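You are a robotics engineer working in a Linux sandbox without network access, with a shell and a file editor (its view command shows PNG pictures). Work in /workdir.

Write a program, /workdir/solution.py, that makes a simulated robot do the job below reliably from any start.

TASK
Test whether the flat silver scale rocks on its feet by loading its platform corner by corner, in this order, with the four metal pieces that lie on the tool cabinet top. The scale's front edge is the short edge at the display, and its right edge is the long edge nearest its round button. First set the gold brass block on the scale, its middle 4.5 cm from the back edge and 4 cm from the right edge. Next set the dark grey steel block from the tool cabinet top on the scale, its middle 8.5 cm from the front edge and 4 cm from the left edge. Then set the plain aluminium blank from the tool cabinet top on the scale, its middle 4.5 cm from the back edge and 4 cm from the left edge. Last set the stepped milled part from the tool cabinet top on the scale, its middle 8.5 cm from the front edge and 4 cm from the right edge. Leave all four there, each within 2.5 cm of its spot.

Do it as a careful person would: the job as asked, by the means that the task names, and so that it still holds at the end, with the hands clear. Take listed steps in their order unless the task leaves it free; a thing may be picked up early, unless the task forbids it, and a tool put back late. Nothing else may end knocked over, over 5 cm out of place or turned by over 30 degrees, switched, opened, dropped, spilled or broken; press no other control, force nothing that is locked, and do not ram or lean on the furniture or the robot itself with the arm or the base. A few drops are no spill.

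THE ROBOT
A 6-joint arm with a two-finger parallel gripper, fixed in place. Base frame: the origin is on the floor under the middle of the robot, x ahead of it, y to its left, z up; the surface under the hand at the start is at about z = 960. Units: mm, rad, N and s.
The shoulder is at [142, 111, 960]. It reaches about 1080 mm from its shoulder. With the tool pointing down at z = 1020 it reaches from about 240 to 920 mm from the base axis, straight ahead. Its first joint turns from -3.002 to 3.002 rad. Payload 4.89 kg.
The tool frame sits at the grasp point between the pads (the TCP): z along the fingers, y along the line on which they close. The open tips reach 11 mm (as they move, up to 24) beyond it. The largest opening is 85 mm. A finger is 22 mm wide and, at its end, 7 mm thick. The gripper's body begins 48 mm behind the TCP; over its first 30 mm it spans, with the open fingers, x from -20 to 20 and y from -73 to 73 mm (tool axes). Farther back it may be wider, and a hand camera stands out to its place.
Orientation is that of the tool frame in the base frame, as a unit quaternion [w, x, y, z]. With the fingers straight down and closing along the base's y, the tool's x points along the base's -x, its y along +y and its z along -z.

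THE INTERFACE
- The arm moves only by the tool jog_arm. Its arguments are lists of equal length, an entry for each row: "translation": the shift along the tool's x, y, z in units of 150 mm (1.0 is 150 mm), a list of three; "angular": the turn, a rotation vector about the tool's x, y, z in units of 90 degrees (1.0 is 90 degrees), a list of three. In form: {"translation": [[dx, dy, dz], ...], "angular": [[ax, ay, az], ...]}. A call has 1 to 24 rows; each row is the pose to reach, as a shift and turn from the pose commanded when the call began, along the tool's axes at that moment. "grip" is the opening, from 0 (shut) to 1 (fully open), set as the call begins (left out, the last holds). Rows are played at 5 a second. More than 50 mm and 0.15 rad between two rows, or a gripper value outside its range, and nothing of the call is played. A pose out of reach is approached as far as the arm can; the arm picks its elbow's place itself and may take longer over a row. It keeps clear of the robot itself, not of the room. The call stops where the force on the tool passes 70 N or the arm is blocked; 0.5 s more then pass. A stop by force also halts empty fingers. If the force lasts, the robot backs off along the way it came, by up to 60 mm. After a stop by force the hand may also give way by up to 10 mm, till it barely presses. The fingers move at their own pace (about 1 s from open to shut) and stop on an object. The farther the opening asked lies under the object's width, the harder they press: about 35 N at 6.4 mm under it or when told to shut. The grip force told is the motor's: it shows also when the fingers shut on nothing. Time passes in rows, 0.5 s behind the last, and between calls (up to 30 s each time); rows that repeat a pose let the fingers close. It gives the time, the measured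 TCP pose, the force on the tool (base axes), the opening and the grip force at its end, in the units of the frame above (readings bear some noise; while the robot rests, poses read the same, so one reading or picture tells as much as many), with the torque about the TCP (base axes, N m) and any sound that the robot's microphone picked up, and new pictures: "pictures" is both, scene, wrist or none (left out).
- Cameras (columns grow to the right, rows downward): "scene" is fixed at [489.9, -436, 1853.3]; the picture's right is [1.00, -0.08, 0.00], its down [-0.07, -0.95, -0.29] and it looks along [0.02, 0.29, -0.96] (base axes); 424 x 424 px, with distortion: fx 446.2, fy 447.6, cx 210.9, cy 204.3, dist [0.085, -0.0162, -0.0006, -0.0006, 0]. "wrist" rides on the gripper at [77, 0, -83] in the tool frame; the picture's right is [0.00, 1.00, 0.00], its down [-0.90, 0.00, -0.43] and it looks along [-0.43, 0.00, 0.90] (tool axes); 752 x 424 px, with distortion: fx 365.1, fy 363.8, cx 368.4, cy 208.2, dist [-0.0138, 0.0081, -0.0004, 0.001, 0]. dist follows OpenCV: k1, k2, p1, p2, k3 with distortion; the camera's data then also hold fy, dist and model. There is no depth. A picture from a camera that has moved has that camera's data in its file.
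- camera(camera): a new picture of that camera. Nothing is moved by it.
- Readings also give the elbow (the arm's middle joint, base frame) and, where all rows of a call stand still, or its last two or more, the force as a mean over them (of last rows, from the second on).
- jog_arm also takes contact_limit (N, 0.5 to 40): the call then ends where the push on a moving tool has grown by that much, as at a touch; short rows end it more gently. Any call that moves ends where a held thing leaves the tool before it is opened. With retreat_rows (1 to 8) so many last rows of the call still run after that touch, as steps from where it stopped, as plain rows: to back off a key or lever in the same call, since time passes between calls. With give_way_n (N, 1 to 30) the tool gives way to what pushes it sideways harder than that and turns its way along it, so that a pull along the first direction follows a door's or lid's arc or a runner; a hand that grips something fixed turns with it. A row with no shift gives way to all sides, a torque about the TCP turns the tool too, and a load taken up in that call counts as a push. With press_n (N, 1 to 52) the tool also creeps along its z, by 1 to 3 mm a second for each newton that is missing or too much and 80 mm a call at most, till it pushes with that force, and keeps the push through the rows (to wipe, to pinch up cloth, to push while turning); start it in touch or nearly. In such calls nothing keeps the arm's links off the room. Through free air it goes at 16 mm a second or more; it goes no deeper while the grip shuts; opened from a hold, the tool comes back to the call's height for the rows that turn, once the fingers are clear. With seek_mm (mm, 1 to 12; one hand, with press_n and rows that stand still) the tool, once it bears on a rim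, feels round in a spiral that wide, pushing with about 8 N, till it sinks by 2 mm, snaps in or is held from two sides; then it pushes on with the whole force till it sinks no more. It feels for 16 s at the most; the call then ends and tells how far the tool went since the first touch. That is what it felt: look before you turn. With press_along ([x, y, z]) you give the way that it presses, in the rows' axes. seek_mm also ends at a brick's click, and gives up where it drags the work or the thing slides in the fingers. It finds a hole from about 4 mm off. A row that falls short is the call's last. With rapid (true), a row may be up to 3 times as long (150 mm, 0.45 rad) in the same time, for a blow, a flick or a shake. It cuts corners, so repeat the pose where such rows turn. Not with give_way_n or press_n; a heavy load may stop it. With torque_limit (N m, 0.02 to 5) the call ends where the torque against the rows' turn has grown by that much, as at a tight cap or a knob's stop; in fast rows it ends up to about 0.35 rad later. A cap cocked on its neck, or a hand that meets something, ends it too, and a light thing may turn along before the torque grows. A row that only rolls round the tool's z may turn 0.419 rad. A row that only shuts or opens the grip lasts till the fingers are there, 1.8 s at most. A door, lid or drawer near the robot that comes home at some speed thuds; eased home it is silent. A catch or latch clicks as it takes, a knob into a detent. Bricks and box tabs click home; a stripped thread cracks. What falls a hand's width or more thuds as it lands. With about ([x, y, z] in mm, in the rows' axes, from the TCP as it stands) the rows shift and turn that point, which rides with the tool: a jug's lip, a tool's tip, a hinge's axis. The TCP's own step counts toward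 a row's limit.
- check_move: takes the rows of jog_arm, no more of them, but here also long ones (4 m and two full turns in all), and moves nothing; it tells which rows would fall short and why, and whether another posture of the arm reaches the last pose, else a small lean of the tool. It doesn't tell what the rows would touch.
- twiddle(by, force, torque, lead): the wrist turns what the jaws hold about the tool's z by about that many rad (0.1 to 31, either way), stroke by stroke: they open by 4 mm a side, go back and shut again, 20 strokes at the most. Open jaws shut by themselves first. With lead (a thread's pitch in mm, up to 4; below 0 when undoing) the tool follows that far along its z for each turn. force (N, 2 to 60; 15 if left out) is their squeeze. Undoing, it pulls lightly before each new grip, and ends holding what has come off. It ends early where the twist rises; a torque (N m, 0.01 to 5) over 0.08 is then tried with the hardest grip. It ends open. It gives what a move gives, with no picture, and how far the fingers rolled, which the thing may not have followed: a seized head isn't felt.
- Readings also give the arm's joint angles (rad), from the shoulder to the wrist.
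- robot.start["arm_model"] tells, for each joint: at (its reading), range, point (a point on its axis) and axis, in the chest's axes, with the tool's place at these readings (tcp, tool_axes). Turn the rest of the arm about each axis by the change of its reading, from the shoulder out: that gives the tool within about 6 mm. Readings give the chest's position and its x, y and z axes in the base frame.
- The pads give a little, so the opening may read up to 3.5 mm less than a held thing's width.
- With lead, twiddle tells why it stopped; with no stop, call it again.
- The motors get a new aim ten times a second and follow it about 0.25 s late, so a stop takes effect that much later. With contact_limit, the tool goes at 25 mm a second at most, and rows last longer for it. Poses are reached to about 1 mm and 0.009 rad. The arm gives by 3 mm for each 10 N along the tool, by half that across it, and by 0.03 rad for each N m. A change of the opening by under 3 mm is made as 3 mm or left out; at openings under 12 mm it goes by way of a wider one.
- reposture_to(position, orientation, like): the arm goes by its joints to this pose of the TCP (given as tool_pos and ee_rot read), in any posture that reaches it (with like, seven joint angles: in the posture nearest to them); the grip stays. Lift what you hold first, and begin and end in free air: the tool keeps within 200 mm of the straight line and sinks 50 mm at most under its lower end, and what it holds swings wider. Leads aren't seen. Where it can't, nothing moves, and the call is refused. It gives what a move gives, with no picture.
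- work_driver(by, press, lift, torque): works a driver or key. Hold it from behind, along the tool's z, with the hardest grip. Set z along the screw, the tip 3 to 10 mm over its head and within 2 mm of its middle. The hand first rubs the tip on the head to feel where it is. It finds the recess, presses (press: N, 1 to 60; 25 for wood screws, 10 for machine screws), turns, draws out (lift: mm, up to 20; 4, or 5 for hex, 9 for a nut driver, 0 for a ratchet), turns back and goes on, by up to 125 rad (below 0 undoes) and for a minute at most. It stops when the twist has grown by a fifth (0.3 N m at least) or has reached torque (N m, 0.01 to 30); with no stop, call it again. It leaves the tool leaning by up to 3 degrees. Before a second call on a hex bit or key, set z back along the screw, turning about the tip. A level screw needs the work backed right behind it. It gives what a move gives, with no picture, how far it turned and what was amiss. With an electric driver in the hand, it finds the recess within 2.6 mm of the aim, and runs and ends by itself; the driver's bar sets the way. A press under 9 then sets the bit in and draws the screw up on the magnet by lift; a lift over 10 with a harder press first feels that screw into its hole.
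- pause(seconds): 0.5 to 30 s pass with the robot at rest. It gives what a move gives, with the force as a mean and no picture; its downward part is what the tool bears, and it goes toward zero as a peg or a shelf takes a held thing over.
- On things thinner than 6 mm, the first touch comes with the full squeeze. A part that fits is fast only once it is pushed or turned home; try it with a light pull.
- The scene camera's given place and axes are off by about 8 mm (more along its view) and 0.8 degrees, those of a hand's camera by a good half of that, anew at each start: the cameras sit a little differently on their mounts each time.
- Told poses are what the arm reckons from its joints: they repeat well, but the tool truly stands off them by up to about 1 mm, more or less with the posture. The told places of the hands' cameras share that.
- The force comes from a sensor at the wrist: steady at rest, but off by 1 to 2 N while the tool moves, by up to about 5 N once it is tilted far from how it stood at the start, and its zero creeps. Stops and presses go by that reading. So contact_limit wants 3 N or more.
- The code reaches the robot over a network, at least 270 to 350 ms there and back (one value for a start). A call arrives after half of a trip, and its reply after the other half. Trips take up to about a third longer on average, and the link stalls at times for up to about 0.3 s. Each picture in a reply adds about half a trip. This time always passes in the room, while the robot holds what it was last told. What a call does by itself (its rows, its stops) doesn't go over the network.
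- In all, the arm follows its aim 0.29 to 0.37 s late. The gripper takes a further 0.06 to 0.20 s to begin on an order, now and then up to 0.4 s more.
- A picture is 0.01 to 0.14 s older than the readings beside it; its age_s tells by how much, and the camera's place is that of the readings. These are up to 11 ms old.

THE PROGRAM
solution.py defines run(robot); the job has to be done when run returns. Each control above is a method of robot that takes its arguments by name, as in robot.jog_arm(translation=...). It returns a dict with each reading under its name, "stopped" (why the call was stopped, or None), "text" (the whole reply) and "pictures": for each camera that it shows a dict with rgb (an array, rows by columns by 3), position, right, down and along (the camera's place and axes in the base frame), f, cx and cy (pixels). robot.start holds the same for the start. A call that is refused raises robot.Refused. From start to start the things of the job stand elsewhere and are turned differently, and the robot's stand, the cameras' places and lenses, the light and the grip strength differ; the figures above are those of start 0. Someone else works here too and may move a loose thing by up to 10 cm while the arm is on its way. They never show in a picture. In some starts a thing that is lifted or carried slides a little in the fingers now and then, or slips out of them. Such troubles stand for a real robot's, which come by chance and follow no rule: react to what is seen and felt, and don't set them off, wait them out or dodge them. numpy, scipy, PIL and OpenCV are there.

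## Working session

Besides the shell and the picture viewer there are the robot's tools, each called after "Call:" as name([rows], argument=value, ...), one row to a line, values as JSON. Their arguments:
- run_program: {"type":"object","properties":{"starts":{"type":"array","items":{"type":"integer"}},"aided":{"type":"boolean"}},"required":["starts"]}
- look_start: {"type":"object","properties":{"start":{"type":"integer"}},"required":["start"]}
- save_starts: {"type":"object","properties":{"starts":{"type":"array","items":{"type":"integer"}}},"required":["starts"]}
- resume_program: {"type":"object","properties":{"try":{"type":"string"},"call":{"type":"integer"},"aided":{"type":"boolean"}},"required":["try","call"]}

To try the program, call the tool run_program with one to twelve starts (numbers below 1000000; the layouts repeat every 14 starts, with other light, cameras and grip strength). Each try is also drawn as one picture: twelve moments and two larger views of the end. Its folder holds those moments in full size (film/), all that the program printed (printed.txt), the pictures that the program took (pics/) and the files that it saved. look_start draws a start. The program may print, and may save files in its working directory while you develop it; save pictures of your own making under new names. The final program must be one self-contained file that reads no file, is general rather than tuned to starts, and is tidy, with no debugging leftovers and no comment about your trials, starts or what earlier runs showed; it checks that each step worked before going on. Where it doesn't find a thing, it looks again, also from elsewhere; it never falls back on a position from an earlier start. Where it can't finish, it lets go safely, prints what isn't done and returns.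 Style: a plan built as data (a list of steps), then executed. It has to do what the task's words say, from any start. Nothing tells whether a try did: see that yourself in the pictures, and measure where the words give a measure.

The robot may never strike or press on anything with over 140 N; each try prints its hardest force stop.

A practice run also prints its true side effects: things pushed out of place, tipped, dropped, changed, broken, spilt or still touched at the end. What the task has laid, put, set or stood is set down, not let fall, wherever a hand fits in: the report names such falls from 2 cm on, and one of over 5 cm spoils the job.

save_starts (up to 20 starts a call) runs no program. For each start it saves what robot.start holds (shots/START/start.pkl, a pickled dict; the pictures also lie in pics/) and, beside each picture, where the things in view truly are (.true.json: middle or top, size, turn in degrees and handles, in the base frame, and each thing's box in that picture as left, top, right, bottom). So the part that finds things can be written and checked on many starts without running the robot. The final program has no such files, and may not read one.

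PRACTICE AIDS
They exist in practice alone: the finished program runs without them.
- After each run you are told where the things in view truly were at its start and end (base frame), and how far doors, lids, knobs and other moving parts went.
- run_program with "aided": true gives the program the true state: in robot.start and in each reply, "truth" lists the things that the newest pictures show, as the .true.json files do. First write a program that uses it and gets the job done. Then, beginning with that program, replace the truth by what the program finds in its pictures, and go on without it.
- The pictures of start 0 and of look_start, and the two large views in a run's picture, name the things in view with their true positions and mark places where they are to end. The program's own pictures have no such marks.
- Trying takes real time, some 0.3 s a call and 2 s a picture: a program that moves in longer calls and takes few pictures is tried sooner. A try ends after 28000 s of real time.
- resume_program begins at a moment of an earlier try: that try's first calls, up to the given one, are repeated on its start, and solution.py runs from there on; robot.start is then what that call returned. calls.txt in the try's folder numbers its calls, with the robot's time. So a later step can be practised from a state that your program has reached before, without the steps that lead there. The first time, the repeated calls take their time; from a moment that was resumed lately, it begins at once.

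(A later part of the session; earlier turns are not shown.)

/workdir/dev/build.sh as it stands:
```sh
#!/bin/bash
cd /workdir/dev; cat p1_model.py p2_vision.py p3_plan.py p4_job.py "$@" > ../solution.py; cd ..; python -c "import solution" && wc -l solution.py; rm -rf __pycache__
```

```bash
cd /workdir/dev; cat p4_job.py; cat spy.py; cat rep.py sc.py
```

```text
# ---------------------------------------------------------------- the job

ON_SPOT, STILL_ON_SPOT = 10.0, 18.0     # how far off a piece may be when set down, and at the end
MOST_ATTEMPTS = 16
LAST_LOOK = 42.0                        # the fingers are still over all pieces this far behind a grasp
SIGHT_LINE = np.array([-np.sin(0.34), 0.0, np.cos(0.34)])   # tool axes; passes clear of the fingers


class Unfinished(Exception):
    """The job can't go on."""


@dataclass(frozen=True)
class Load:
    """A piece and its spot, measured from the scale's front or back edge and its left or right edge."""
    shape: Shape
    end: str
    from_end: float
    side: str
    from_side: float

    @property
    def spot(self):
        return ({"right": 1, "left": -1}[self.side] * (SCALE.size[0] / 2 - self.from_side),
                {"back": 1, "front": -1}[self.end] * (SCALE.size[1] / 2 - self.from_end))


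class Job:
    def __init__(self, robot):
        self.arm, self.bench = Arm(robot), Bench()
        self.kinematics = self.arm.kinematics
        self.eye = self.arm.pose.to_local(np.array(robot.start["pictures"]["wrist"]["position"], float))
        self.mount = None
        self.held = self.left_at = None

    # ---- getting about and looking

    def view(self):
        """The hand camera's picture in the latest reply."""
        return View(self.arm.reply["pictures"]["wrist"], self.mount, self.arm.pose, self.arm.opening)

    def rooms(self, pose):
        """How far the open hand is from the wall and lamps, and over the tallest thing there may be."""
        points = pose.to_world(OPEN_HAND)
        return np.array([self.bench.cabinet.distance(points).min(), points[:, 2].min() - PLATFORM_Z - BLANK.size[2]])

    def travel(self, target):
        """Takes the empty hand to a pose, over all things and clear of the wall. Returns the view from there."""
        start, cabinet = self.arm.pose, self.bench.cabinet.pose
        needed = np.minimum.reduce([self.rooms(start) - 2, self.rooms(target) - 2, [25.0, 20.0]])
        over_front = []
        for pose in (start, target):
            x, y, z = cabinet.to_local(pose.p)
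            over_front.append(Pose(cabinet.to_world([x, min(y, -30.0), max(z, 170.0)]), pose.R))
        for stops in ([start, target], [start, start.backed(50), target.backed(50), target],
                      [start, *over_front, target]):
            rows = [row for a, b in zip(stops, stops[1:]) for row in self.arm.line(a, b)]
            if all((self.rooms(row) >= needed).all() and self.kinematics.reaches(row) for row in rows[1::2]):
                break
        stopped = self.arm.follow(rows, opening=FULL_OPENING, pictures="wrist")
        if stopped:
            raise Unfinished(f"the arm was stopped on its way ({stopped})")
        return self.view()

    def vantage(self, target, distance, swing):
        """A free pose from which the camera looks at the target, turned by swing from facing the wall."""
        facing_wall = self.bench.cabinet.pose.yaw + np.pi / 2
        for share, lean in itertools.product((1.0, 0.7, 0.4, 0.0), np.radians([0, 10, 20, 30])):
            axes = hand_axes(facing_wall + share * swing, lean)
            pose = Pose(target - axes @ (self.eye + distance * SIGHT_LINE), axes)
            if (self.rooms(pose) > [50, 20]).all() and self.kinematics.reaches(pose):
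                return pose
        return None

    def look_at(self, targets, distance, swings):
        poses = [self.vantage(np.r_[target[:2], TOP_Z], distance, swing)
                 for swing in np.radians(swings) for target in targets]
        return [self.travel(pose) for pose in [pose for pose in poses if pose] or [self.arm.pose]]

    def look_all_over(self, swing):
        places = ((150, -80), (-150, -80), (-150, 80), (150, 80))
        return self.look_at([self.bench.cabinet.pose.to_world([x, y, 0]) for x, y in places], 370, [swing])

    # ---- finding things

    def find_cabinet(self):
        """Finds the cabinet top with the scene camera, drawing the arm back out of the picture if need be."""
        seen = sight_cabinet(View(self.arm.reply["pictures"]["scene"]))
        for _ in range(3):
            pose = self.arm.pose
            back = pose.shifted(-90 * unit(pose.p * [1, 1, 0]))
            if seen.score >= SURE:
                break
            self.arm.move(back if self.kinematics.reaches(back) else pose, pictures="scene")
            seen = best_of([seen, sight_cabinet(View(self.arm.reply["pictures"]["scene"]))])
        if seen.score < PLAUSIBLE:
            raise Unfinished("the tool cabinet top wasn't found")
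        pose = seen.body.pose
        wall_behind = pose.R[:2, 1] @ pose.p[:2] > 0
        self.bench.cabinet = standing(CABINET, pose.p, pose.yaw + (0.0 if wall_behind else np.pi), TOP_Z)

    def sight_scale_in(self, views):
        sightings = [(view, sight_scale(view, self.bench.cabinet)) for view in views]
        return [(view, seen.body) for view, seen in sightings if seen.score >= SURE]

    def settle_scale(self, views, rough):
        """Fits the scale to the pictures and tells its front from its back. Returns whether that worked."""
        pieces = list(self.bench.pieces.values())
        seen = follow_edges(views, standing(SCALE, rough.pose.p, rough.pose.yaw, TOP_Z), pieces, slack=15)
        scale = face_scale_forward(views, seen.body, pieces) if seen.score >= LIKELY else None
        if scale:
            self.bench.move_scale(scale)
        return scale is not None

    def adopt_mount(self, views, sighted):
        """Calibrates the hand camera and corrects the views by it. Returns whether the sightings agree."""
        mount, miss = calibrate(sighted) if len(sighted) >= 3 else (None, np.inf)
        if miss < 1.0:
            self.mount = mount
            for view in views:
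                view.set_mount(mount)
        return miss < 1.0

    def survey(self):
        """Calibrates the hand camera on the things themselves and notes where they are."""
        bench = self.bench
        for swing in (0, 35, -35):
            views = self.look_all_over(swing)
            sighted = self.sight_scale_in(views)
            if sighted:
                close = self.look_at([sighted[-1][1].pose.p], 310, (-65, 65))
                views, sighted = views + close, sighted + self.sight_scale_in(close)
                if self.adopt_mount(views, sighted) and self.settle_scale(views, sighted[-1][1]):
                    break
        else:
            raise Unfinished("the scale wasn't found")
        rim = follow_edges(views, bench.cabinet, [], slack=20)
        if rim.support > 0.6:
            bench.cabinet = rim.body
        unsure = []
        for shape in PIECES:
            seen = bench.search_upright(views, shape, bench.cabinet.pose.p, np.hypot(*MAT_HALF))
            if seen.score >= PLAUSIBLE:
                bench.pieces[shape] = seen.body
            if seen.score < SURE:
                unsure.append(shape)
        sightings = [(view, follow_edges([view], body, bench.others(body.shape))) for view in views
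                     for body in (bench.scale, *bench.others(STEPPED)) if body.level]
        self.adopt_mount(views, [(view, seen.body) for view, seen in sightings if seen.score >= SURE])
        self.take_stock(views)
        for shape in unsure:
            self.find_piece(shape)

    def find_scale(self):
        for swing in (0, 35, -35):
            views = self.look_all_over(swing)
            if any(self.settle_scale(views, rough) for _, rough in self.sight_scale_in(views)):
                return views
        raise Unfinished("the scale wasn't found again")

    def take_stock(self, views):
        """Brings all places up to date. Returns the pieces that the pictures bear out."""
        if not self.bench.confirm_scale(views, list(self.bench.pieces.values())):
            views = self.find_scale()
        return [shape for shape in list(self.bench.pieces) if self.bench.confirm(views, shape)]

    def find_piece(self, shape):
        """Looks for a piece from several sides round its last place, and then all over the cabinet top."""
        last = self.bench.pieces.pop(shape, None)
        for near, swings in ((True, (-40, 40)), (False, 0), (True, (-90, 0, 90)), (False, 40), (False, -40)):
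            if near and last is None:
                continue
            middle, reach = (last.pose.p, 150) if near else (self.bench.cabinet.pose.p, np.hypot(*MAT_HALF))
            views = self.look_at([middle], 310, swings) if near else self.look_all_over(swings)
            self.take_stock(views)
            if self.bench.locate(views, shape, middle, reach, last):
                return
        raise Unfinished(f"the {shape.name} wasn't found")

    # ---- handling a piece

    def miss_of(self, load):
        """How far the piece is from its spot; endless if it doesn't stand on the platform."""
        piece = self.bench.pieces[load.shape]
        if not self.bench.on_platform(piece):
            return np.inf
        return np.linalg.norm(self.bench.scale.pose.to_local(piece.pose.p)[:2] - load.spot)

    def aim(self, load):
        """Hovers over the piece till a grasp is planned for where it is seen to be. Returns it, or None."""
        bench, shape = self.bench, load.shape
        for _ in range(4):
            piece = bench.pieces[shape]
            grasp = choose_grasp(self.kinematics, piece, load.spot, bench.scale, bench.cabinet, bench.others(shape),
                                 self.arm.pose)
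            if grasp is None:
                return None
            hover, before = (piece.pose @ grasp.hold).backed(HOVER), [bench.scale, *bench.pieces.values()]
            if shape not in self.take_stock([self.travel(hover)]):
                return None
            after = [bench.scale, *bench.pieces.values()]
            if hover.gap_to(self.arm.pose) < 5 and all(a.pose.gap_to(b.pose) < 5 for a, b in zip(before, after)):
                return grasp
        return None

    def still_there(self, shape):
        """Whether the latest picture shows the piece where it is expected; its place is refined if so."""
        seen = self.bench.follow([self.view()], self.bench.pieces[shape])
        there = seen.support > 0.55 and seen.body.pose.gap_to(self.bench.pieces[shape].pose) < 6
        if there and seen.score >= SURE:
            self.bench.pieces[shape] = seen.body
        return there

    def grip(self, shape, grasp):
        """Goes down round the piece and shuts the fingers. Returns whether they hold it; if not, backs off."""
        arm, pieces = self.arm, self.bench.pieces
        hover = arm.pose
        near = (pieces[shape].pose @ grasp.hold).backed(LAST_LOOK)
        ready = (not arm.move(near, opening=grasp.opening, pictures="wrist") and self.still_there(shape)
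                 and not arm.feel(pieces[shape].pose @ grasp.hold, 8, 5, pictures="wrist") and self.still_there(shape))
        if ready:
            arm.set_fingers(0, rows=5)
            if self.holds(grasp):
                self.held = grasp
                return True
            arm.set_fingers(grasp.opening)
        arm.move(hover, 25)
        return False

    def holds(self, grasp):
        return not self.arm.lost_hold and abs(self.arm.opening - grasp.width) < 5

    def measure_hold(self, shape, grasp):
        """The grasp as the latest picture shows it, in case the piece has slid in the fingers."""
        tool, view = self.arm.pose, View(self.arm.reply["pictures"]["wrist"], self.mount)
        expected = tool @ grasp.hold.inverse()
        fingers = [fingers_at(tool, grasp.width)]
        guesses = [fit([view], Body(shape, expected.shifted(tool.R @ slide)), fingers, (20, 12, 12, 7), FREE_SPREAD)
                   for slide in ((0, 0, 0), (0, 0, 7), (0, 0, 14), (0, 0, 21), (7, 0, 5), (-7, 0, 5))]
        unslid, *slid = (follow_edges([view], guess, fingers, 2.0, FREE_SPREAD) for guess in guesses)
        seen = max(slid, key=lambda sighting: sighting.edge_score)
        if seen.edge_score < unslid.edge_score + 0.1:
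            seen = unslid
        if seen.edge_score < LIKELY or not 4 < seen.body.pose.gap_to(expected) < 35:
            return grasp
        return replace(grasp, hold=seen.body.pose.inverse() @ tool)

    def carry(self, route):
        """Lifts the piece and follows the route. Returns whether it is still in the hand at the end."""
        stopped = self.arm.move(route[0], 12) or self.arm.follow(route[1:], pictures="wrist")
        if not self.holds(self.held):
            self.let_go()
        elif stopped:
            self.set_down(self.arm.pose)
        return self.held is not None

    def set_down(self, place):
        """Lowers the piece over the given tool pose and lets go. Returns whether it was felt to rest by then."""
        arm, borne = self.arm, False
        arm.rest()
        hanging = arm.support
        for _ in range(3):
            if self.holds(self.held) and not borne:
                arm.feel(Pose(np.r_[place.p[:2], TOP_Z], place.R), 8, 2)
                arm.follow([arm.pose.shifted(-2 * UP)] * 3)
                borne = self.holds(self.held) and arm.support > hanging + 3
        self.let_go()
        return borne

    def let_go(self):
        self.arm.set_fingers(self.held.release)
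        self.held, self.left_at = None, self.arm.pose
        self.draw_back()

    def draw_back(self):
        """Draws the fingers up from between the things."""
        pose = self.arm.pose
        ways = [pose.backed(HOVER + 20), pose.backed(HOVER), pose.shifted(HOVER * UP)]
        free = [way for way in ways if self.rooms(way)[0] > 10 and self.kinematics.reaches(way)]
        self.arm.move((free or ways)[0], 25, pictures="wrist")

    def attempt(self, load):
        """Takes the piece to its spot once. Returns whether it was set down there."""
        bench, shape = self.bench, load.shape
        grasp = self.aim(load)
        if grasp is None:
            return False
        place = resting_at(shape, bench.scale, load.spot, grasp).pose @ grasp.hold
        route = carry_route(self.kinematics, bench.pieces[shape].pose @ grasp.hold, place, grasp, shape,
                            bench.scale, bench.cabinet, bench.others(shape))
        if route is None or not self.grip(shape, grasp):
            return False
        pick, delivered = self.arm.pose, False
        if self.carry(route):
            grasp = self.measure_hold(shape, grasp)
            carried = Body(shape, self.arm.pose @ grasp.hold.inverse())
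            if bench.confirm_scale([self.view()], [carried, *bench.others(shape)]):
                place = resting_at(shape, bench.scale, load.spot, grasp).pose @ grasp.hold
                delivered = self.carry([Pose(np.r_[place.p[:2], self.arm.pose.p[2]], place.R)]) and self.set_down(place)
            elif self.carry(route[::-1]):
                self.set_down(pick)
        left = self.left_at @ grasp.hold.inverse()
        bench.pieces[shape] = standing(shape, left.p, left.yaw, bench.floor_under(left.p))
        return delivered

    def place(self, load):
        """Tries till the piece has been set down, not dropped, and is seen to stand on its spot."""
        for _ in range(MOST_ATTEMPTS):
            delivered = self.attempt(load)
            if not delivered or load.shape not in self.take_stock([self.view()]):
                self.find_piece(load.shape)
            if delivered and self.miss_of(load) < ON_SPOT:
                return
        raise Unfinished(f"the {load.shape.name} couldn't be set on its spot")

    def check(self, loads):
        """Looks at the scale from two sides and puts right what isn't on its spot."""
        for _ in range(3):
            shown = self.take_stock(self.look_at([self.bench.scale.pose.p], 320, (35, -35)))
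            for load in loads:
                if load.shape not in shown:
                    self.find_piece(load.shape)
            astray = [load for load in loads if self.miss_of(load) > STILL_ON_SPOT]
            if not astray:
                return
            for load in astray:
                self.place(load)
        raise Unfinished("the pieces don't stay on their spots")

    def stand_clear(self):
        """Leaves the hand empty and well over the front of the cabinet top."""
        if self.held:
            self.set_down(self.arm.pose)
        if self.bench.cabinet:
            if self.rooms(self.arm.pose)[1] < 0:
                self.arm.set_fingers(min(self.arm.opening + 2 * RELEASE_GAP, FULL_OPENING))
                self.draw_back()
            pose = self.vantage(self.bench.cabinet.pose.to_world([0.0, -110.0, 0.0]), 350, 0.0)
            self.travel(pose or self.arm.pose)


# ---------------------------------------------------------------- the plan

@dataclass(frozen=True)
class Step:
    words: str
    action: Callable
    arguments: tuple = ()


LOADS = [Load(BRASS, "back", 45.0, "right", 40.0),
         Load(STEEL, "front", 85.0, "left", 40.0),
         Load(BLANK, "back", 45.0, "left", 40.0),
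         Load(STEPPED, "front", 85.0, "right", 40.0)]

PLAN = [Step("find the tool cabinet top", Job.find_cabinet),
        Step("find the scale and the four pieces", Job.survey),
        *(Step(f"set the {load.shape.name} on the scale, {load.end} {load.side}", Job.place, (load,))
          for load in LOADS),
        Step("check that all four are on their spots", Job.check, (LOADS,)),
        Step("move the hand clear", Job.stand_clear)]


def run(robot):
    job = Job(robot)
    for number, step in enumerate(PLAN):
        try:
            step.action(job, *step.arguments)
        except (Unfinished, robot.Refused) as trouble:
            print(f"Stopped: {trouble}.")
            print("Not done: " + "; ".join(later.words for later in PLAN[number:]) + ".")
            with contextlib.suppress(Unfinished, robot.Refused):
                job.stand_clear()
            return
    print("Done: the four pieces stand on their spots.")


# ======== development logging only
import pickle, time, traceback
LOG=[]; STACK=[]
def note(*a): LOG.append(' '.join(map(str,a)))
def show(x):
    if isinstance(x,Sighting): return f"<{x.score:.2f} v{x.in_view:.2f} s{x.support:.2f} w{x.weak_side:.2f} {'' if x.looks_right else 'LOOK '}{show(x.body)}>"
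    if isinstance(x,Body): return f"{x.shape.name[:5]}{np.round(x.pose.p,1).tolist()} y{np.degrees(x.pose.yaw):.0f} t{np.degrees(np.arccos(min(1,x.pose.R[2,2]))):.0f}"
    if isinstance(x,Shape): return x.name[:5]
    if isinstance(x,Load): return x.shape.name[:5]
    if isinstance(x,Grasp): return f"G(w{x.width:.0f} o{x.opening:.0f} st{np.degrees(np.arctan2(x.set_axes[1,0],x.set_axes[0,0])):.0f}/{np.degrees(np.arccos(min(1,abs(x.set_axes[2,2])))):.0f} c{x.cost:.0f} {np.round(x.hold.p,1).tolist()} lean{np.degrees(np.arccos(np.clip(-x.hold.R[2,2],-1,1))):.0f})"
    if isinstance(x,Pose): return f"P{np.round(x.p,1).tolist()}"
    if isinstance(x,(list,tuple)): return '['+','.join(show(y) for y in x[:5])+']'
    if isinstance(x,(bool,np.bool_,type(None),str,int)): return str(x)
    if isinstance(x,float): return f'{x:.2f}'
    return '.'
def traced(f,name):
    def g(*a,**k):
        STACK.append(name); t0=time.process_time()
        try: r=f(*a,**k)
        finally: STACK.pop()
        note(' '*len(STACK)+name,*[show(x.shape if isinstance(x,Body) else x) for x in a if isinstance(x,(Shape,Load)) or (name=='follow' and isinstance(x,Body))],'->',show(r),f'({time.process_time()-t0:.1f}s)' if time.process_time()-t0>1 else '')
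        return r
    return g
for _n in 'follow search_upright search_lying search_leaning locate confirm_scale'.split(): setattr(Bench,_n,traced(getattr(Bench,_n),_n))
for _n in 'settle_scale adopt_mount find_scale find_piece miss_of aim still_there grip measure_hold carry set_down attempt'.split(): setattr(Job,_n,traced(getattr(Job,_n),_n))
for _n in 'sight_cabinet sight_scale calibrate choose_grasp'.split(): globals()[_n]=traced(globals()[_n],_n)
_fe=follow_edges
def follow_edges(*a,**k):
    r=_fe(*a,**k)
    if STACK and STACK[-1] in('confirm_scale','measure_hold','settle_scale') or a[1].shape is CABINET: note(' '*len(STACK)+'fe',show(r))
    return r
JOB=[]
_init=Job.__init__
def _ji(s,r): _init(s,r); JOB.append(s)
Job.__init__=_ji
class Spy:
    def __init__(s,r): s.r=r; s.start=r.start; s.Refused=r.Refused; s.log=[]; s.rec(r.start,'start')
    def rec(s,rep,n):
        rep=dict(rep); rep['tag']='/'.join(STACK); j=JOB[-1] if JOB else None
        if j and j.bench.scale: rep['belief']={b.shape.name:(b.pose.p,b.pose.R) for b in (j.bench.cabinet,j.bench.scale,*j.bench.pieces.values())}; rep['mount']=(j.mount.p,j.mount.R)
        s.log.append(rep)
        note(f'#{len(s.log)-1}',rep['tag'],n,'t',rep.get('t'),rep.get('tool_pos'),'F',rep.get('contact_force'),'w',rep.get('grip_width'),'STOP '+str(rep['stopped'])[:70] if rep.get('stopped') else '',[l for l in rep['text'].split('\n') if 'sound' in l or 'heard' in l] or '')
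    def __getattr__(s,n):
        def f(**k):
            rep=getattr(s.r,n)(**k); s.rec(rep,n); return rep
        return f
_run=run
def run(robot):
    LOG.clear(); spy=Spy(robot)
    try: _run(spy)
    except Exception: note(traceback.format_exc()); print(traceback.format_exc()[-600:])
    finally: open('log.txt','w').write('\n'.join(LOG)); pickle.dump(spy.log,open('log.pkl','wb'))
"""Summarise runs from their logs: events, weak scores, belief errors."""
from lib import *
import re
SP={BRASS:(45,65),STEEL:(-45,-25),BLANK:(-45,65),STEPPED:(45,-25)}
for d in sorted(sum((glob.glob('/workdir/runs/'+a) for a in sys.argv[1:]),[]),key=lambda d:(d.split('_')[0],int(d.split('start')[1]))):
    txt=open(d+'/log.txt').read().split('\n');ev=[];n=0
    for ln in txt:
        s=ln.strip()
        if s.startswith('#'):
            n=int(s.split()[0][1:])
            if 'left the tool' in s: ev.append(f'{n}:slip')
            elif 'STOP' in s and not('set_down' in s and 'changed' in s): ev.append(f"{n}:STOP[{s.split()[1]}] {s.split('STOP')[1][:60]}")
            if 'sound' in s or 'heard' in s: ev.append(f'{n}:sound')
        elif re.match(r'(still_there|grip|confirm_scale|locate|adopt_mount|settle_scale) .*-> False',s) or re.match(r'(aim|choose_grasp) .*-> None',s): ev.append(f"{n}:{s.split('->')[0].strip()}!")
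        elif s.startswith(('find_piece','find_scale','search_leaning')): ev.append(f"{n}:{s.split('->')[0].strip()}")
        elif s.startswith('measure_hold') and not re.search(r'\[(0.0|2.0), ',s) : ev.append(f"{n}:{s[:80]}")
        elif s.startswith('Traceback'): ev.append('CRASH')
    miss=[s.split()[-1] for s in txt if s.startswith('miss_of')][-4:]
    print(d.split('/')[-1],'calls',n,'miss',*miss,'|','; '.join(ev))
"""Lowest scores of the checks that gate the job."""
import re,glob,sys,collections,numpy as np
R=collections.defaultdict(list)
for d in sum((glob.glob('/workdir/runs/'+a) for a in sys.argv[1:]),[]):
    tag='';n=0
    for ln in open(d+'/log.txt'):
        s=ln.strip()
        if s.startswith('#'):
            n=int(s.split()[0][1:]);t=s.split()[1]
            tag=('near' if tag!='near' else 'grasp') if t.endswith('grip') else t.split('/')[-1]
        m=re.match(r'(follow|fe|search_upright) ?(\w*) ?(->)? ?<([\d.]+) v([\d.]+) s([\d.]+) w([\d.]+) (LOOK )?(\w+)',s)
        if m and m[9]!='None':
            sc,v,su=map(float,m.group(4,5,6))
            if m[9]=='scale':
                if v>.2: R['scale support',tag].append((su,d[-11:],n))
            elif m[1]=='follow' and tag in('near','grasp'): R['support',tag].append((su,m[9],d[-11:],n))
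            elif m[1]=='follow' and v>.55: R['follow',tag].append((sc,m[9],d[-11:],n))
            elif m[1]=='search_upright' and tag in('jog_arm','find_piece'): R['search',tag].append((sc,m[9],d[-11:],n))
for k in sorted(R): print(k,len(R[k]),*sorted(R[k])[:4])
```

```bash
cd /workdir/dev; python rep.py '009_*' | cut -c1-900; ./build.sh spy.py
```

```text
009_start12 calls 84 miss 2.01 0.19 1.32 | 22:confirm_scale!; 26:find_scale; 45:confirm_scale!; 55:confirm_scale!; 59:find_scale; 59:find_piece alumi
009_start13 calls 112 miss 1.06 0.90 1.15 0.48 | 20:confirm_scale!; 24:find_scale; 43:confirm_scale!; 54:confirm_scale!; 58:find_scale; 58:find_piece alumi
1534 solution.py
```

Call:
run_program(starts=[100,101,102,103,104,105,106])

```text
start 100: the program ran to its end; ended at 202 s after 58 calls; force stops 0; side effects: none; picture: runs/010_start100/film.png
truly, at the start (base frame, mm): brass block middle [677.0, -250.0, 972.0], turned 12.0 degrees; parts scale pan top [504.0, -363.0, 978.0], turned 45.0 degrees; steel block middle [616.0, -163.0, 970.0], turned 45.0 degrees; aluminium blank middle [805.0, -224.0, 980.0], turned 45.0 degrees; unchecked part middle [689.0, -55.0, 980.0], turned 45.0 degrees; parts scale middle [517.0, -376.0, 969.0], turned 45.0 degrees
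truly, at the end (base frame, mm): brass block middle [503.0, -296.0, 990.0], turned 45.0 degrees; parts scale pan top [504.0, -363.0, 978.0], turned 45.0 degrees; steel block middle [502.0, -424.0, 988.0], turned 45.0 degrees; aluminium blank middle [439.0, -361.0, 998.0], turned 45.0 degrees; unchecked part middle [566.0, -361.0, 998.0], turned 45.0 degrees; parts scale middle [517.0, -376.0, 969.0], turned 45.0 degrees; parts scale tare button middle [617.0, -398.0, 979.0], slid to -0.0 (shut 0.0, open 2.0); top tool cabinet drawer middle [509.0, -226.0, 872.0], slid to 0.0 (shut 0.0, open 375.0)
truly, parts that move: parts scale tare button slides from 0 (shut) to 2 (open) mm: -0 at the start, -0 to -0 on the way, -0 at the end; top tool cabinet drawer slides from 0 (shut) to 375 (open) mm: 0 at the start, 0 to 0 on the way, 0 at the end
Done: the four pieces stand on their spots.

start 101: the program ran to its end; ended at 306 s after 87 calls; force stops 0; side effects: none; picture: runs/010_start101/film.png
truly, at the start (base frame, mm): brass block middle [781.0, -238.0, 972.0], turned 90.0 degrees; parts scale pan top [577.0, -365.0, 978.0], turned 45.0 degrees; steel block middle [689.0, -185.0, 970.0], turned -93.0 degrees; aluminium blank middle [923.0, -229.0, 980.0], turned 45.0 degrees; unchecked part middle [779.0, -62.0, 980.0], turned 45.0 degrees; parts scale middle [590.0, -378.0, 969.0], turned 45.0 degrees; top tool cabinet drawer middle [579.0, -226.0, 872.0], slid to 0.0 (shut 0.0, open 375.0); parts scale tare button middle [689.0, -400.0, 979.0], slid to -0.0 (shut 0.0, open 2.0)
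truly, at the end (base frame, mm): brass block middle [576.0, -300.0, 990.0], turned 45.0 degrees; parts scale pan top [577.0, -365.0, 978.0], turned 45.0 degrees; steel block middle [576.0, -428.0, 988.0], turned -135.0 degrees; aluminium blank middle [511.0, -363.0, 998.0], turned 45.0 degrees; unchecked part middle [639.0, -363.0, 998.0], turned 45.0 degrees; parts scale middle [590.0, -378.0, 969.0], turned 45.0 degrees; top tool cabinet drawer middle [579.0, -226.0, 872.0], slid to 0.0 (shut 0.0, open 375.0); parts scale tare button middle [689.0, -400.0, 979.0], slid to -0.0 (shut 0.0, open 2.0)
truly, parts that move: top tool cabinet drawer slides from 0 (shut) to 375 (open) mm: 0 at the start, 0 to 0 on the way, 0 at the end; parts scale tare button slides from 0 (shut) to 2 (open) mm: -0 at the start, -0 to -0 on the way, -0 at the end
Done: the four pieces stand on their spots.

start 102: the program ran to its end; ended at 230 s after 64 calls; force stops 0; side effects: none; picture: runs/010_start102/film.png
truly, at the start (base frame, mm): brass block middle [740.0, -176.0, 972.0], turned -40.0 degrees; parts scale pan top [538.0, -326.0, 978.0], turned 45.0 degrees; steel block middle [667.0, -120.0, 970.0], turned 152.0 degrees; aluminium blank middle [834.0, -79.0, 980.0], turned 45.0 degrees; unchecked part middle [721.0, -61.0, 980.0], turned 45.0 degrees; parts scale middle [551.0, -339.0, 969.0], turned 45.0 degrees; parts scale tare button middle [650.0, -361.0, 979.0], slid to -0.0 (shut 0.0, open 2.0); top tool cabinet drawer middle [544.0, -190.0, 872.0], slid to 0.0 (shut 0.0, open 375.0)
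truly, at the end (base frame, mm): brass block middle [536.0, -260.0, 990.0], turned -135.0 degrees; parts scale pan top [538.0, -326.0, 978.0], turned 45.0 degrees; steel block middle [536.0, -389.0, 988.0], turned -135.0 degrees; aluminium blank middle [473.0, -326.0, 998.0], turned 45.0 degrees; unchecked part middle [600.0, -325.0, 998.0], turned 45.0 degrees; parts scale middle [551.0, -339.0, 969.0], turned 45.0 degrees; top tool cabinet drawer middle [544.0, -190.0, 872.0], slid to 0.0 (shut 0.0, open 375.0); parts scale tare button middle [650.0, -361.0, 979.0], slid to -0.0 (shut 0.0, open 2.0)
truly, parts that move: parts scale tare button slides from 0 (shut) to 2 (open) mm: -0 at the start, -0 to -0 on the way, -0 at the end; top tool cabinet drawer slides from 0 (shut) to 375 (open) mm: 0 at the start, 0 to 0 on the way, 0 at the end
Done: the four pieces stand on their spots.

start 103: the program ran to its end; ended at 247 s after 68 calls; force stops 0; side effects: none; picture: runs/010_start103/film.png
truly, at the start (base frame, mm): brass block middle [796.0, -221.0, 972.0], turned -5.0 degrees; parts scale pan top [612.0, -330.0, 978.0], turned 45.0 degrees; steel block middle [732.0, -149.0, 970.0], turned 85.0 degrees; aluminium blank middle [969.0, -152.0, 980.0], turned 45.0 degrees; unchecked part middle [787.0, -73.0, 980.0], turned 45.0 degrees; top tool cabinet drawer middle [615.0, -190.0, 872.0], slid to 0.0 (shut 0.0, open 375.0); parts scale middle [625.0, -342.0, 969.0], turned 45.0 degrees
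truly, at the end (base frame, mm): brass block middle [611.0, -264.0, 990.0], turned 45.0 degrees; parts scale pan top [612.0, -330.0, 978.0], turned 45.0 degrees; steel block middle [611.0, -391.0, 988.0], turned 45.0 degrees; aluminium blank middle [548.0, -327.0, 998.0], turned 45.0 degrees; unchecked part middle [675.0, -327.0, 998.0], turned 45.0 degrees; parts scale middle [625.0, -342.0, 969.0], turned 45.0 degrees; top tool cabinet drawer middle [615.0, -190.0, 872.0], slid to 0.0 (shut 0.0, open 375.0); parts scale tare button middle [725.0, -364.0, 979.0], slid to -0.0 (shut 0.0, open 2.0)
truly, parts that move: top tool cabinet drawer slides from 0 (shut) to 375 (open) mm: 0 at the start, 0 to 0 on the way, 0 at the end; parts scale tare button slides from 0 (shut) to 2 (open) mm: -0 at the start, -0 to -0 on the way, -0 at the end
Done: the four pieces stand on their spots.

start 104: the program ran to its end; ended at 11 s after 3 calls; force stops 0; side effects: none; picture: runs/010_start104/film.png
truly, at the start (base frame, mm): brass block middle [646.0, -206.0, 972.0], turned -177.0 degrees; parts scale pan top [470.0, -328.0, 978.0], turned 45.0 degrees; steel block middle [565.0, -112.0, 970.0], turned -71.0 degrees; aluminium blank middle [735.0, -144.0, 980.0], turned 45.0 degrees; unchecked part middle [690.0, -47.0, 980.0], turned 45.0 degrees; top tool cabinet drawer middle [473.0, -190.0, 872.0], slid to 0.0 (shut 0.0, open 375.0); parts scale middle [482.0, -341.0, 969.0], turned 45.0 degrees; parts scale tare button middle [582.0, -363.0, 979.0], slid to -0.0 (shut 0.0, open 2.0)
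truly, at the end (base frame, mm): brass block middle [646.0, -206.0, 972.0], turned -177.0 degrees; parts scale pan top [470.0, -328.0, 978.0], turned 45.0 degrees; steel block middle [565.0, -112.0, 970.0], turned -71.0 degrees; aluminium blank middle [735.0, -144.0, 980.0], turned 45.0 degrees; unchecked part middle [690.0, -47.0, 980.0], turned 45.0 degrees
truly, parts that move: top tool cabinet drawer slides from 0 (shut) to 375 (open) mm: 0 at the start, 0 to 0 on the way, 0 at the end; parts scale tare button slides from 0 (shut) to 2 (open) mm: -0 at the start, -0 to -0 on the way, -0 at the end
Stopped: the tool cabinet top wasn't found.
Not done: find the tool cabinet top; find the scale and the four pieces; set the brass block on the scale, back right; set the steel block on the scale, front left; set the aluminium blank on the scale, back left; set the stepped milled part on the scale, front right; check that all four are on their spots; move the hand clear.

start 105: the program ran to its end; ended at 303 s after 86 calls; force stops 0; side effects: none; picture: runs/010_start105/film.png
truly, at the start (base frame, mm): brass block middle [786.0, -263.0, 972.0], turned 45.0 degrees; parts scale pan top [576.0, -364.0, 978.0], turned 45.0 degrees; steel block middle [670.0, -159.0, 970.0], turned -160.0 degrees; aluminium blank middle [924.0, -226.0, 980.0], turned 45.0 degrees; unchecked part middle [776.0, -110.0, 980.0], turned 45.0 degrees; aluminium blank middle [8.0, -776.0, 968.0], turned 45.0 degrees
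truly, at the end (base frame, mm): brass block middle [574.0, -299.0, 990.0], turned 45.0 degrees; parts scale pan top [576.0, -364.0, 978.0], turned 45.0 degrees; steel block middle [574.0, -426.0, 988.0], turned -135.0 degrees; aluminium blank middle [510.0, -363.0, 998.0], turned 45.0 degrees; unchecked part middle [637.0, -362.0, 998.0], turned 45.0 degrees; parts scale middle [588.0, -376.0, 969.0], turned 45.0 degrees; top tool cabinet drawer middle [579.0, -226.0, 872.0], slid to 0.0 (shut 0.0, open 375.0); parts scale tare button middle [688.0, -398.0, 979.0], slid to -0.0 (shut 0.0, open 2.0); second tool cabinet drawer middle [579.0, -226.0, 779.0], slid to 0.0 (shut 0.0, open 375.0)
truly, parts that move: parts scale tare button slides from 0 (shut) to 2 (open) mm: -0 at the start, -0 to -0 on the way, -0 at the end; top tool cabinet drawer slides from 0 (shut) to 375 (open) mm: 0 at the start, 0 to 0 on the way, 0 at the end; second tool cabinet drawer slides from 0 (shut) to 375 (open) mm: 0 at the start, 0 to 0 on the way, 0 at the end; third tool cabinet drawer slides from 0 (shut) to 375 (open) mm: 0 at the start, 0 to 0 on the way, 0 at the end; fourth tool cabinet drawer slides from 0 (shut) to 375 (open) mm: 0 at the start, 0 to 0 on the way, 0 at the end
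Done: the four pieces stand on their spots.

start 106: the program ran to its end; ended at 231 s after 63 calls; force stops 0; side effects: none; picture: runs/010_start106/film.png
truly, at the start (base frame, mm): brass block middle [757.0, -191.0, 972.0], turned 41.0 degrees; parts scale pan top [530.0, -291.0, 978.0], turned 45.0 degrees; steel block middle [640.0, -103.0, 970.0], turned 82.0 degrees; aluminium blank middle [911.0, -141.0, 980.0], turned 45.0 degrees; unchecked part middle [754.0, -36.0, 980.0], turned 45.0 degrees; parts scale middle [542.0, -303.0, 969.0], turned 45.0 degrees; parts scale tare button middle [642.0, -325.0, 979.0], slid to -0.0 (shut 0.0, open 2.0); top tool cabinet drawer middle [544.0, -190.0, 872.0], slid to 0.0 (shut 0.0, open 375.0)
truly, at the end (base frame, mm): brass block middle [528.0, -225.0, 990.0], turned 45.0 degrees; parts scale pan top [530.0, -291.0, 978.0], turned 45.0 degrees; steel block middle [528.0, -353.0, 988.0], turned 45.0 degrees; aluminium blank middle [464.0, -289.0, 998.0], turned 45.0 degrees; unchecked part middle [592.0, -289.0, 998.0], turned 45.0 degrees; parts scale middle [542.0, -303.0, 969.0], turned 45.0 degrees; parts scale tare button middle [642.0, -325.0, 979.0], slid to -0.0 (shut 0.0, open 2.0); top tool cabinet drawer middle [544.0, -190.0, 872.0], slid to 0.0 (shut 0.0, open 375.0)
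truly, parts that move: parts scale tare button slides from 0 (shut) to 2 (open) mm: -0 at the start, -0 to -0 on the way, -0 at the end; top tool cabinet drawer slides from 0 (shut) to 375 (open) mm: 0 at the start, 0 to 0 on the way, 0 at the end
Done: the four pieces stand on their spots.
```

```bash
cd /workdir/dev; python rep.py '010_*' | cut -c1-700; python sc.py '010_*'; cat ../runs/010_start104/log.txt; ls ../runs/010_start104/pics; cat lib.py
```

```text
010_start100 calls 58 miss 1.51 1.33 0.30 0.91 | 
010_start101 calls 87 miss 0.31 0.57 1.35 0.81 | 35:slip; 39:find_piece alumi; 58:slip; 62:find_piece stepp; 68:slip; 72:find_piece stepp
010_start102 calls 64 miss 0.83 1.31 1.76 0.47 | 8:still_there brass!; 9:grip brass!; 11:find_piece brass
010_start103 calls 68 miss 0.46 1.11 0.81 1.42 | 8:still_there brass!; 9:grip brass!; 11:find_piece brass; 29:measure_hold steel -> G(w50 o72 st-0/0 c5 [-0.7, 0.5, 20.5] lean0); 37:still_there alumi!; 38:grip alumi!; 40:find_piece alumi
010_start104 calls 3 miss | 
010_start105 calls 86 miss 0.67 0.88 1.08 0.43 | 24:slip; 28:find_piece steel; 33:slip; 37:find_piece steel; 42:slip; 46:find_piece steel
010_start106 calls 63 miss 0.65 0.30 0.29 0.72 | 32:still_there alumi!; 33:grip alumi!; 35:find_piece alumi
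('follow', 'aim') 52 (0.78, 'stepp', '10_start102', 25) (0.8, 'steel', '10_start101', 73) (0.81, 'stepp', '10_start105', 72) (0.83, 'stepp', '10_start102', 50)
('follow', 'find_piece') 18 (0.82, 'stepp', '10_start102', 11) (0.87, 'alumi', '10_start101', 72) (0.88, 'steel', '10_start101', 72) (0.88, 'steel', '10_start102', 11)
('follow', 'jog_arm') 48 (0.75, 'stepp', '10_start100', 6) (0.79, 'alumi', '10_start105', 85) (0.81, 'alumi', '10_start101', 86) (0.83, 'brass', '10_start102', 63)
('follow', 'set_down') 53 (0.7, 'steel', '10_start105', 83) (0.81, 'steel', '10_start102', 24) (0.81, 'steel', '10_start102', 61) (0.84, 'stepp', '10_start105', 83)
('scale support', 'aim') 17 (0.9, '10_start103', 7) (0.98, '10_start100', 7) (0.99, '10_start101', 73) (0.99, '10_start105', 29)
('scale support', 'carry') 21 (0.78, '10_start103', 29) (0.88, '10_start103', 17) (0.89, '10_start102', 30) (0.9, '10_start103', 47)
('scale support', 'find_piece') 10 (0.99, '10_start102', 11) (0.99, '10_start103', 11) (1.0, '10_start101', 39) (1.0, '10_start101', 62)
('scale support', 'jog_arm') 18 (0.97, '10_start100', 6) (0.97, '10_start100', 57) (0.99, '10_start100', 6) (0.99, '10_start101', 86)
('scale support', 'set_down') 24 (0.96, '10_start100', 43) (0.97, '10_start100', 18) (0.98, '10_start106', 48) (0.99, '10_start102', 24)
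('search', 'find_piece') 10 (0.84, 'brass', '10_start102', 11) (0.85, 'stepp', '10_start101', 62) (0.88, 'stepp', '10_start101', 72) (0.9, 'brass', '10_start103', 11)
('search', 'jog_arm') 24 (0.74, 'alumi', '10_start100', 6) (0.75, 'stepp', '10_start100', 6) (0.79, 'steel', '10_start100', 6) (0.85, 'steel', '10_start102', 6)
('support', 'grasp') 30 (0.57, 'alumi', '10_start103', 43) (0.7, 'alumi', '10_start105', 61) (0.71, 'steel', '10_start103', 26) (0.72, 'alumi', '10_start102', 39)
('support', 'near') 34 (0.2, 'brass', '10_start103', 8) (0.25, 'brass', '10_start102', 8) (0.42, 'alumi', '10_start103', 37) (0.47, 'alumi', '10_start106', 32)
#0  start t 0.0 [491.2, -41.4, 1214.0] F [0.0, 0.0, 0.0] w 85.1  
sight_cabinet -> <0.00 v0.00 s0.00 w0.00 LOOK None> (1.5s)
#1  jog_arm t 3.5 [401.6, -33.4, 1214.1] F [0.6, -0.1, -0.1] w 85.1  
sight_cabinet -> <0.00 v0.00 s0.00 w0.00 LOOK None> (1.5s)
#2  jog_arm t 7.1 [312.2, -26.1, 1214.3] F [0.2, -0.8, 0.0] w 85.1  
sight_cabinet -> <0.00 v0.00 s0.00 w0.00 LOOK None> (1.2s)
#3  jog_arm t 10.5 [222.3, -18.5, 1214.2] F [0.3, -0.6, 0.0] w 85.1  
sight_cabinet -> <0.00 v0.00 s0.00 w0.00 LOOK None> (1.2s)000_scene.json
000_scene.png
000_wrist.json
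000_wrist.png
001_scene.json
001_scene.png
002_scene.json
002_scene.png
003_scene.json
003_scene.png
import pickle,glob,time,sys,os
_src=''.join(open('/workdir/dev/'+f).read() for f in ('p1_model.py','p2_vision.py','p3_plan.py','p4_job.py') if os.path.exists('/workdir/dev/'+f))
open('/workdir/dev/allsrc.py','w').write(_src)
from allsrc import *
np.set_printoptions(precision=1,suppress=True,linewidth=200)
NAMES={'brass block':BRASS,'steel block':STEEL,'aluminium blank':BLANK,'unchecked part':STEPPED,'parts scale':SCALE}
def tool_of(l):
    w,x,y,z=l['ee_rot']; return Pose(np.array(l['tool_pos']),Rotation.from_quat([x,y,z,w]).as_matrix())
def wview(l,mount=None): return View(l['pictures']['wrist'],mount,tool_of(l),l['grip_width'])
def truths(L):
    W={};out=[]
    for l in L:
        for t in l.get('truth',[]):
            if t['name'] in NAMES: W[NAMES[t['name']]]=Body(NAMES[t['name']],Pose(np.array(t['centre'])+[0,0,{BRASS:.5,STEPPED:-.5}.get(NAMES[t['name']],0)],turn_z(np.radians(t['yaw']))))
            if t['name']=='top tool cabinet drawer': W[CABINET]=Body(CABINET,Pose(np.array([t['centre'][0]+69.3,t["centre"][1]-69.3,TOP_Z]),turn_z(np.radians(-135))))
        out.append(dict(W))
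    return out
def draw(view,bodies,scale=1,gamma=.7):
    im=(255*(view.picture['rgb']/255.)**gamma).astype(np.uint8)
    edge=cv2.morphologyEx(view.clear,cv2.MORPH_GRADIENT,np.ones((2,2),np.uint8))>0; im[edge]=(0,120,255)
    im=cv2.resize(im,None,fx=scale,fy=scale,interpolation=cv2.INTER_CUBIC)
    for b in bodies:
        o=outline_of(b.shape,*upper_side(b)); P=b.pose.to_world(o.points); s=view.sees(P,b,[x for x in bodies if x is not b and x.shape is not CABINET])
        for uv,m in zip(view.project(P)[s],o.major[s]): cv2.circle(im,tuple(np.rint((uv+.5)*scale-.5).astype(int).tolist()),1 if scale>1 else 0,(255,0,0) if m else (0,255,0),-1)
    return im
def save(im,n='o'): cv2.imwrite(f'/workdir/dev/{n}.png',im[...,::-1])
RUNS=sorted(glob.glob('/workdir/runs/00[34]_*'),key=lambda d:int(d.split('start')[1]))
BYNAME={s.name:s for s in (*PIECES,SCALE,CABINET)}
def belief(l): return {BYNAME[n]:Body(BYNAME[n],Pose(*v)) for n,v in l['belief'].items()}
def lview(l): return wview(l,Pose(*l['mount']))
def load(d): return pickle.load(open('/workdir/runs/'+d+'/log.pkl','rb'))
def grid(ims,n): 
    ims=ims+[ims[0]*0]*(-len(ims)%n); return np.vstack([np.hstack(ims[i:i+n]) for i in range(0,len(ims),n)])

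def bench_of(l,without=None):
    B=belief(l);b=Bench();b.cabinet=B.pop(CABINET);b.scale=B.pop(SCALE);b.pieces={k:v for k,v in B.items() if k is not without};return b
def sh_(s): return s.body and (round(float(s.score),2),round(float(s.in_view),2),s.body.pose.p.round(1).tolist(),round(float(np.degrees(np.arccos(s.body.pose.R[2,2])))),s.body.pose.R[:2,2].round(2).tolist())
```

View /workdir/runs/010_start104/film.png

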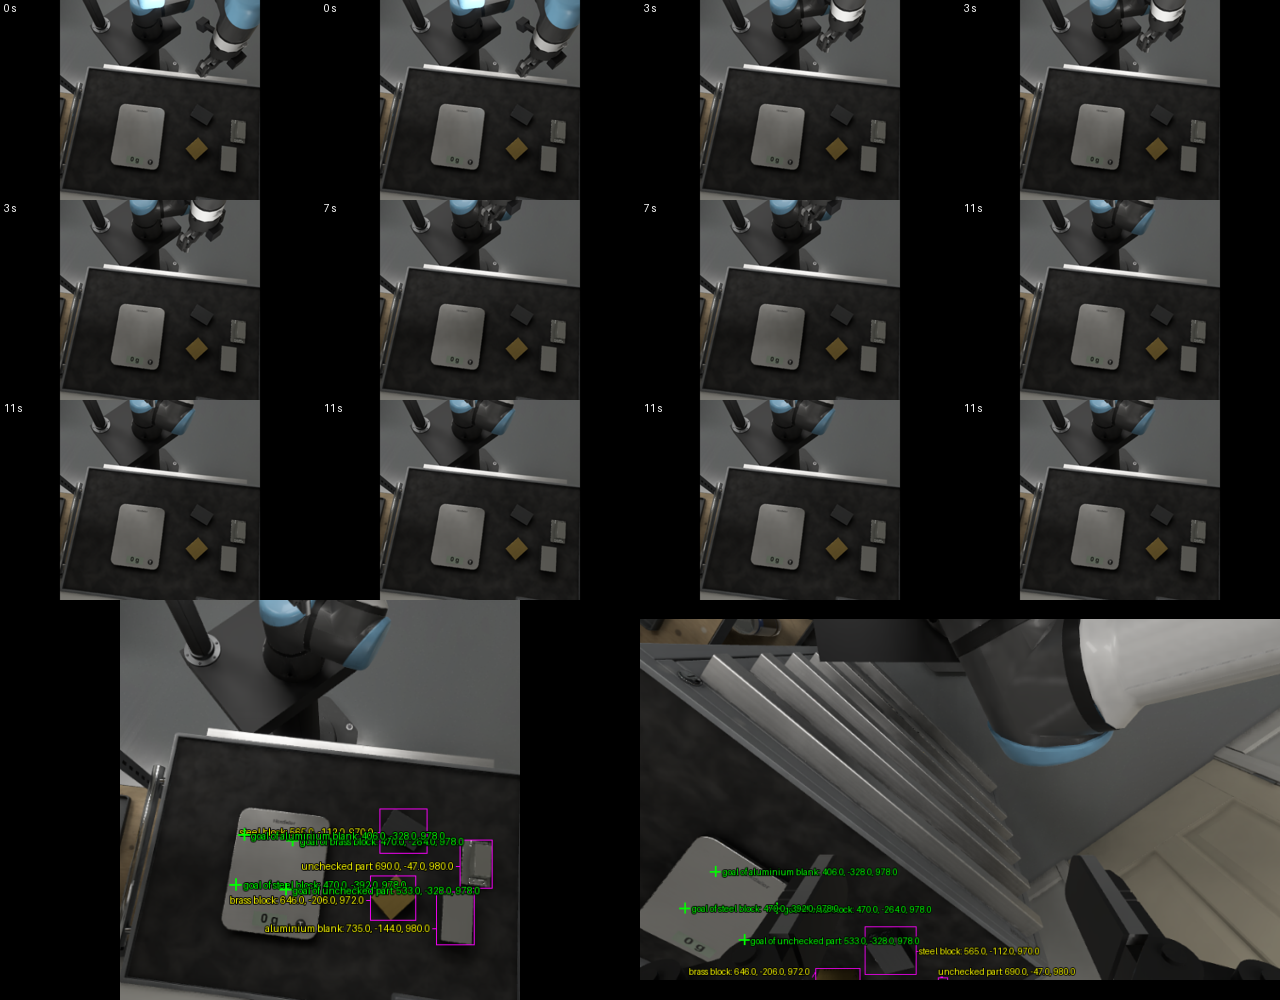

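Call:
save_starts(starts=[104,120,121,122,123,124,125,126,127,128,129,130,131,132,133,134,135,136,137,138])

```text
shots/104: start.pkl, pics/000_scene.true.json, pics/000_wrist.true.json
shots/120: start.pkl, pics/000_scene.true.json, pics/000_wrist.true.json
shots/121: start.pkl, pics/000_scene.true.json, pics/000_wrist.true.json
shots/122: start.pkl, pics/000_scene.true.json, pics/000_wrist.true.json
shots/123: start.pkl, pics/000_scene.true.json, pics/000_wrist.true.json
shots/124: start.pkl, pics/000_scene.true.json, pics/000_wrist.true.json
shots/125: start.pkl, pics/000_scene.true.json, pics/000_wrist.true.json
shots/126: start.pkl, pics/000_scene.true.json, pics/000_wrist.true.json
shots/127: start.pkl, pics/000_scene.true.json, pics/000_wrist.true.json
shots/128: start.pkl, pics/000_scene.true.json, pics/000_wrist.true.json
shots/129: start.pkl, pics/000_scene.true.json, pics/000_wrist.true.json
shots/130: start.pkl, pics/000_scene.true.json, pics/000_wrist.true.json
shots/131: start.pkl, pics/000_scene.true.json, pics/000_wrist.true.json
shots/132: start.pkl, pics/000_scene.true.json, pics/000_wrist.true.json
shots/133: start.pkl, pics/000_scene.true.json, pics/000_wrist.true.json
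shots/134: start.pkl, pics/000_scene.true.json, pics/000_wrist.true.json
shots/135: start.pkl, pics/000_scene.true.json, pics/000_wrist.true.json
shots/136: start.pkl, pics/000_scene.true.json, pics/000_wrist.true.json
shots/137: start.pkl, pics/000_scene.true.json, pics/000_wrist.true.json
shots/138: start.pkl, pics/000_scene.true.json, pics/000_wrist.true.json
```

Call:
save_starts(starts=[139,140,141,142,143,144,145,146,147,148,149,150,151,152,153,154,155,156,157,158])

```text
shots/139: start.pkl, pics/000_scene.true.json, pics/000_wrist.true.json
shots/140: start.pkl, pics/000_scene.true.json, pics/000_wrist.true.json
shots/141: start.pkl, pics/000_scene.true.json, pics/000_wrist.true.json
shots/142: start.pkl, pics/000_scene.true.json, pics/000_wrist.true.json
shots/143: start.pkl, pics/000_scene.true.json, pics/000_wrist.true.json
shots/144: start.pkl, pics/000_scene.true.json, pics/000_wrist.true.json
shots/145: start.pkl, pics/000_scene.true.json, pics/000_wrist.true.json
shots/146: start.pkl, pics/000_scene.true.json, pics/000_wrist.true.json
shots/147: start.pkl, pics/000_scene.true.json, pics/000_wrist.true.json
shots/148: start.pkl, pics/000_scene.true.json, pics/000_wrist.true.json
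shots/149: start.pkl, pics/000_scene.true.json, pics/000_wrist.true.json
shots/150: start.pkl, pics/000_scene.true.json, pics/000_wrist.true.json
shots/151: start.pkl, pics/000_scene.true.json, pics/000_wrist.true.json
shots/152: start.pkl, pics/000_scene.true.json, pics/000_wrist.true.json
shots/153: start.pkl, pics/000_scene.true.json, pics/000_wrist.true.json
shots/154: start.pkl, pics/000_scene.true.json, pics/000_wrist.true.json
shots/155: start.pkl, pics/000_scene.true.json, pics/000_wrist.true.json
shots/156: start.pkl, pics/000_scene.true.json, pics/000_wrist.true.json
shots/157: start.pkl, pics/000_scene.true.json, pics/000_wrist.true.json
shots/158: start.pkl, pics/000_scene.true.json, pics/000_wrist.true.json
```

Call:
save_starts(starts=[159,160,161,162,163,164,165,166,167,168,169,170,171,172,173,174,175,176,177,178])

```text
shots/159: start.pkl, pics/000_scene.true.json, pics/000_wrist.true.json
shots/160: start.pkl, pics/000_scene.true.json, pics/000_wrist.true.json
shots/161: start.pkl, pics/000_scene.true.json, pics/000_wrist.true.json
shots/162: start.pkl, pics/000_scene.true.json, pics/000_wrist.true.json
shots/163: start.pkl, pics/000_scene.true.json, pics/000_wrist.true.json
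shots/164: start.pkl, pics/000_scene.true.json, pics/000_wrist.true.json
shots/165: start.pkl, pics/000_scene.true.json, pics/000_wrist.true.json
shots/166: start.pkl, pics/000_scene.true.json, pics/000_wrist.true.json
shots/167: start.pkl, pics/000_scene.true.json, pics/000_wrist.true.json
shots/168: start.pkl, pics/000_scene.true.json, pics/000_wrist.true.json
shots/169: start.pkl, pics/000_scene.true.json, pics/000_wrist.true.json
shots/170: start.pkl, pics/000_scene.true.json, pics/000_wrist.true.json
shots/171: start.pkl, pics/000_scene.true.json, pics/000_wrist.true.json
shots/172: start.pkl, pics/000_scene.true.json, pics/000_wrist.true.json
shots/173: start.pkl, pics/000_scene.true.json, pics/000_wrist.true.json
shots/174: start.pkl, pics/000_scene.true.json, pics/000_wrist.true.json
shots/175: start.pkl, pics/000_scene.true.json, pics/000_wrist.true.json
shots/176: start.pkl, pics/000_scene.true.json, pics/000_wrist.true.json
shots/177: start.pkl, pics/000_scene.true.json, pics/000_wrist.true.json
shots/178: start.pkl, pics/000_scene.true.json, pics/000_wrist.true.json
```

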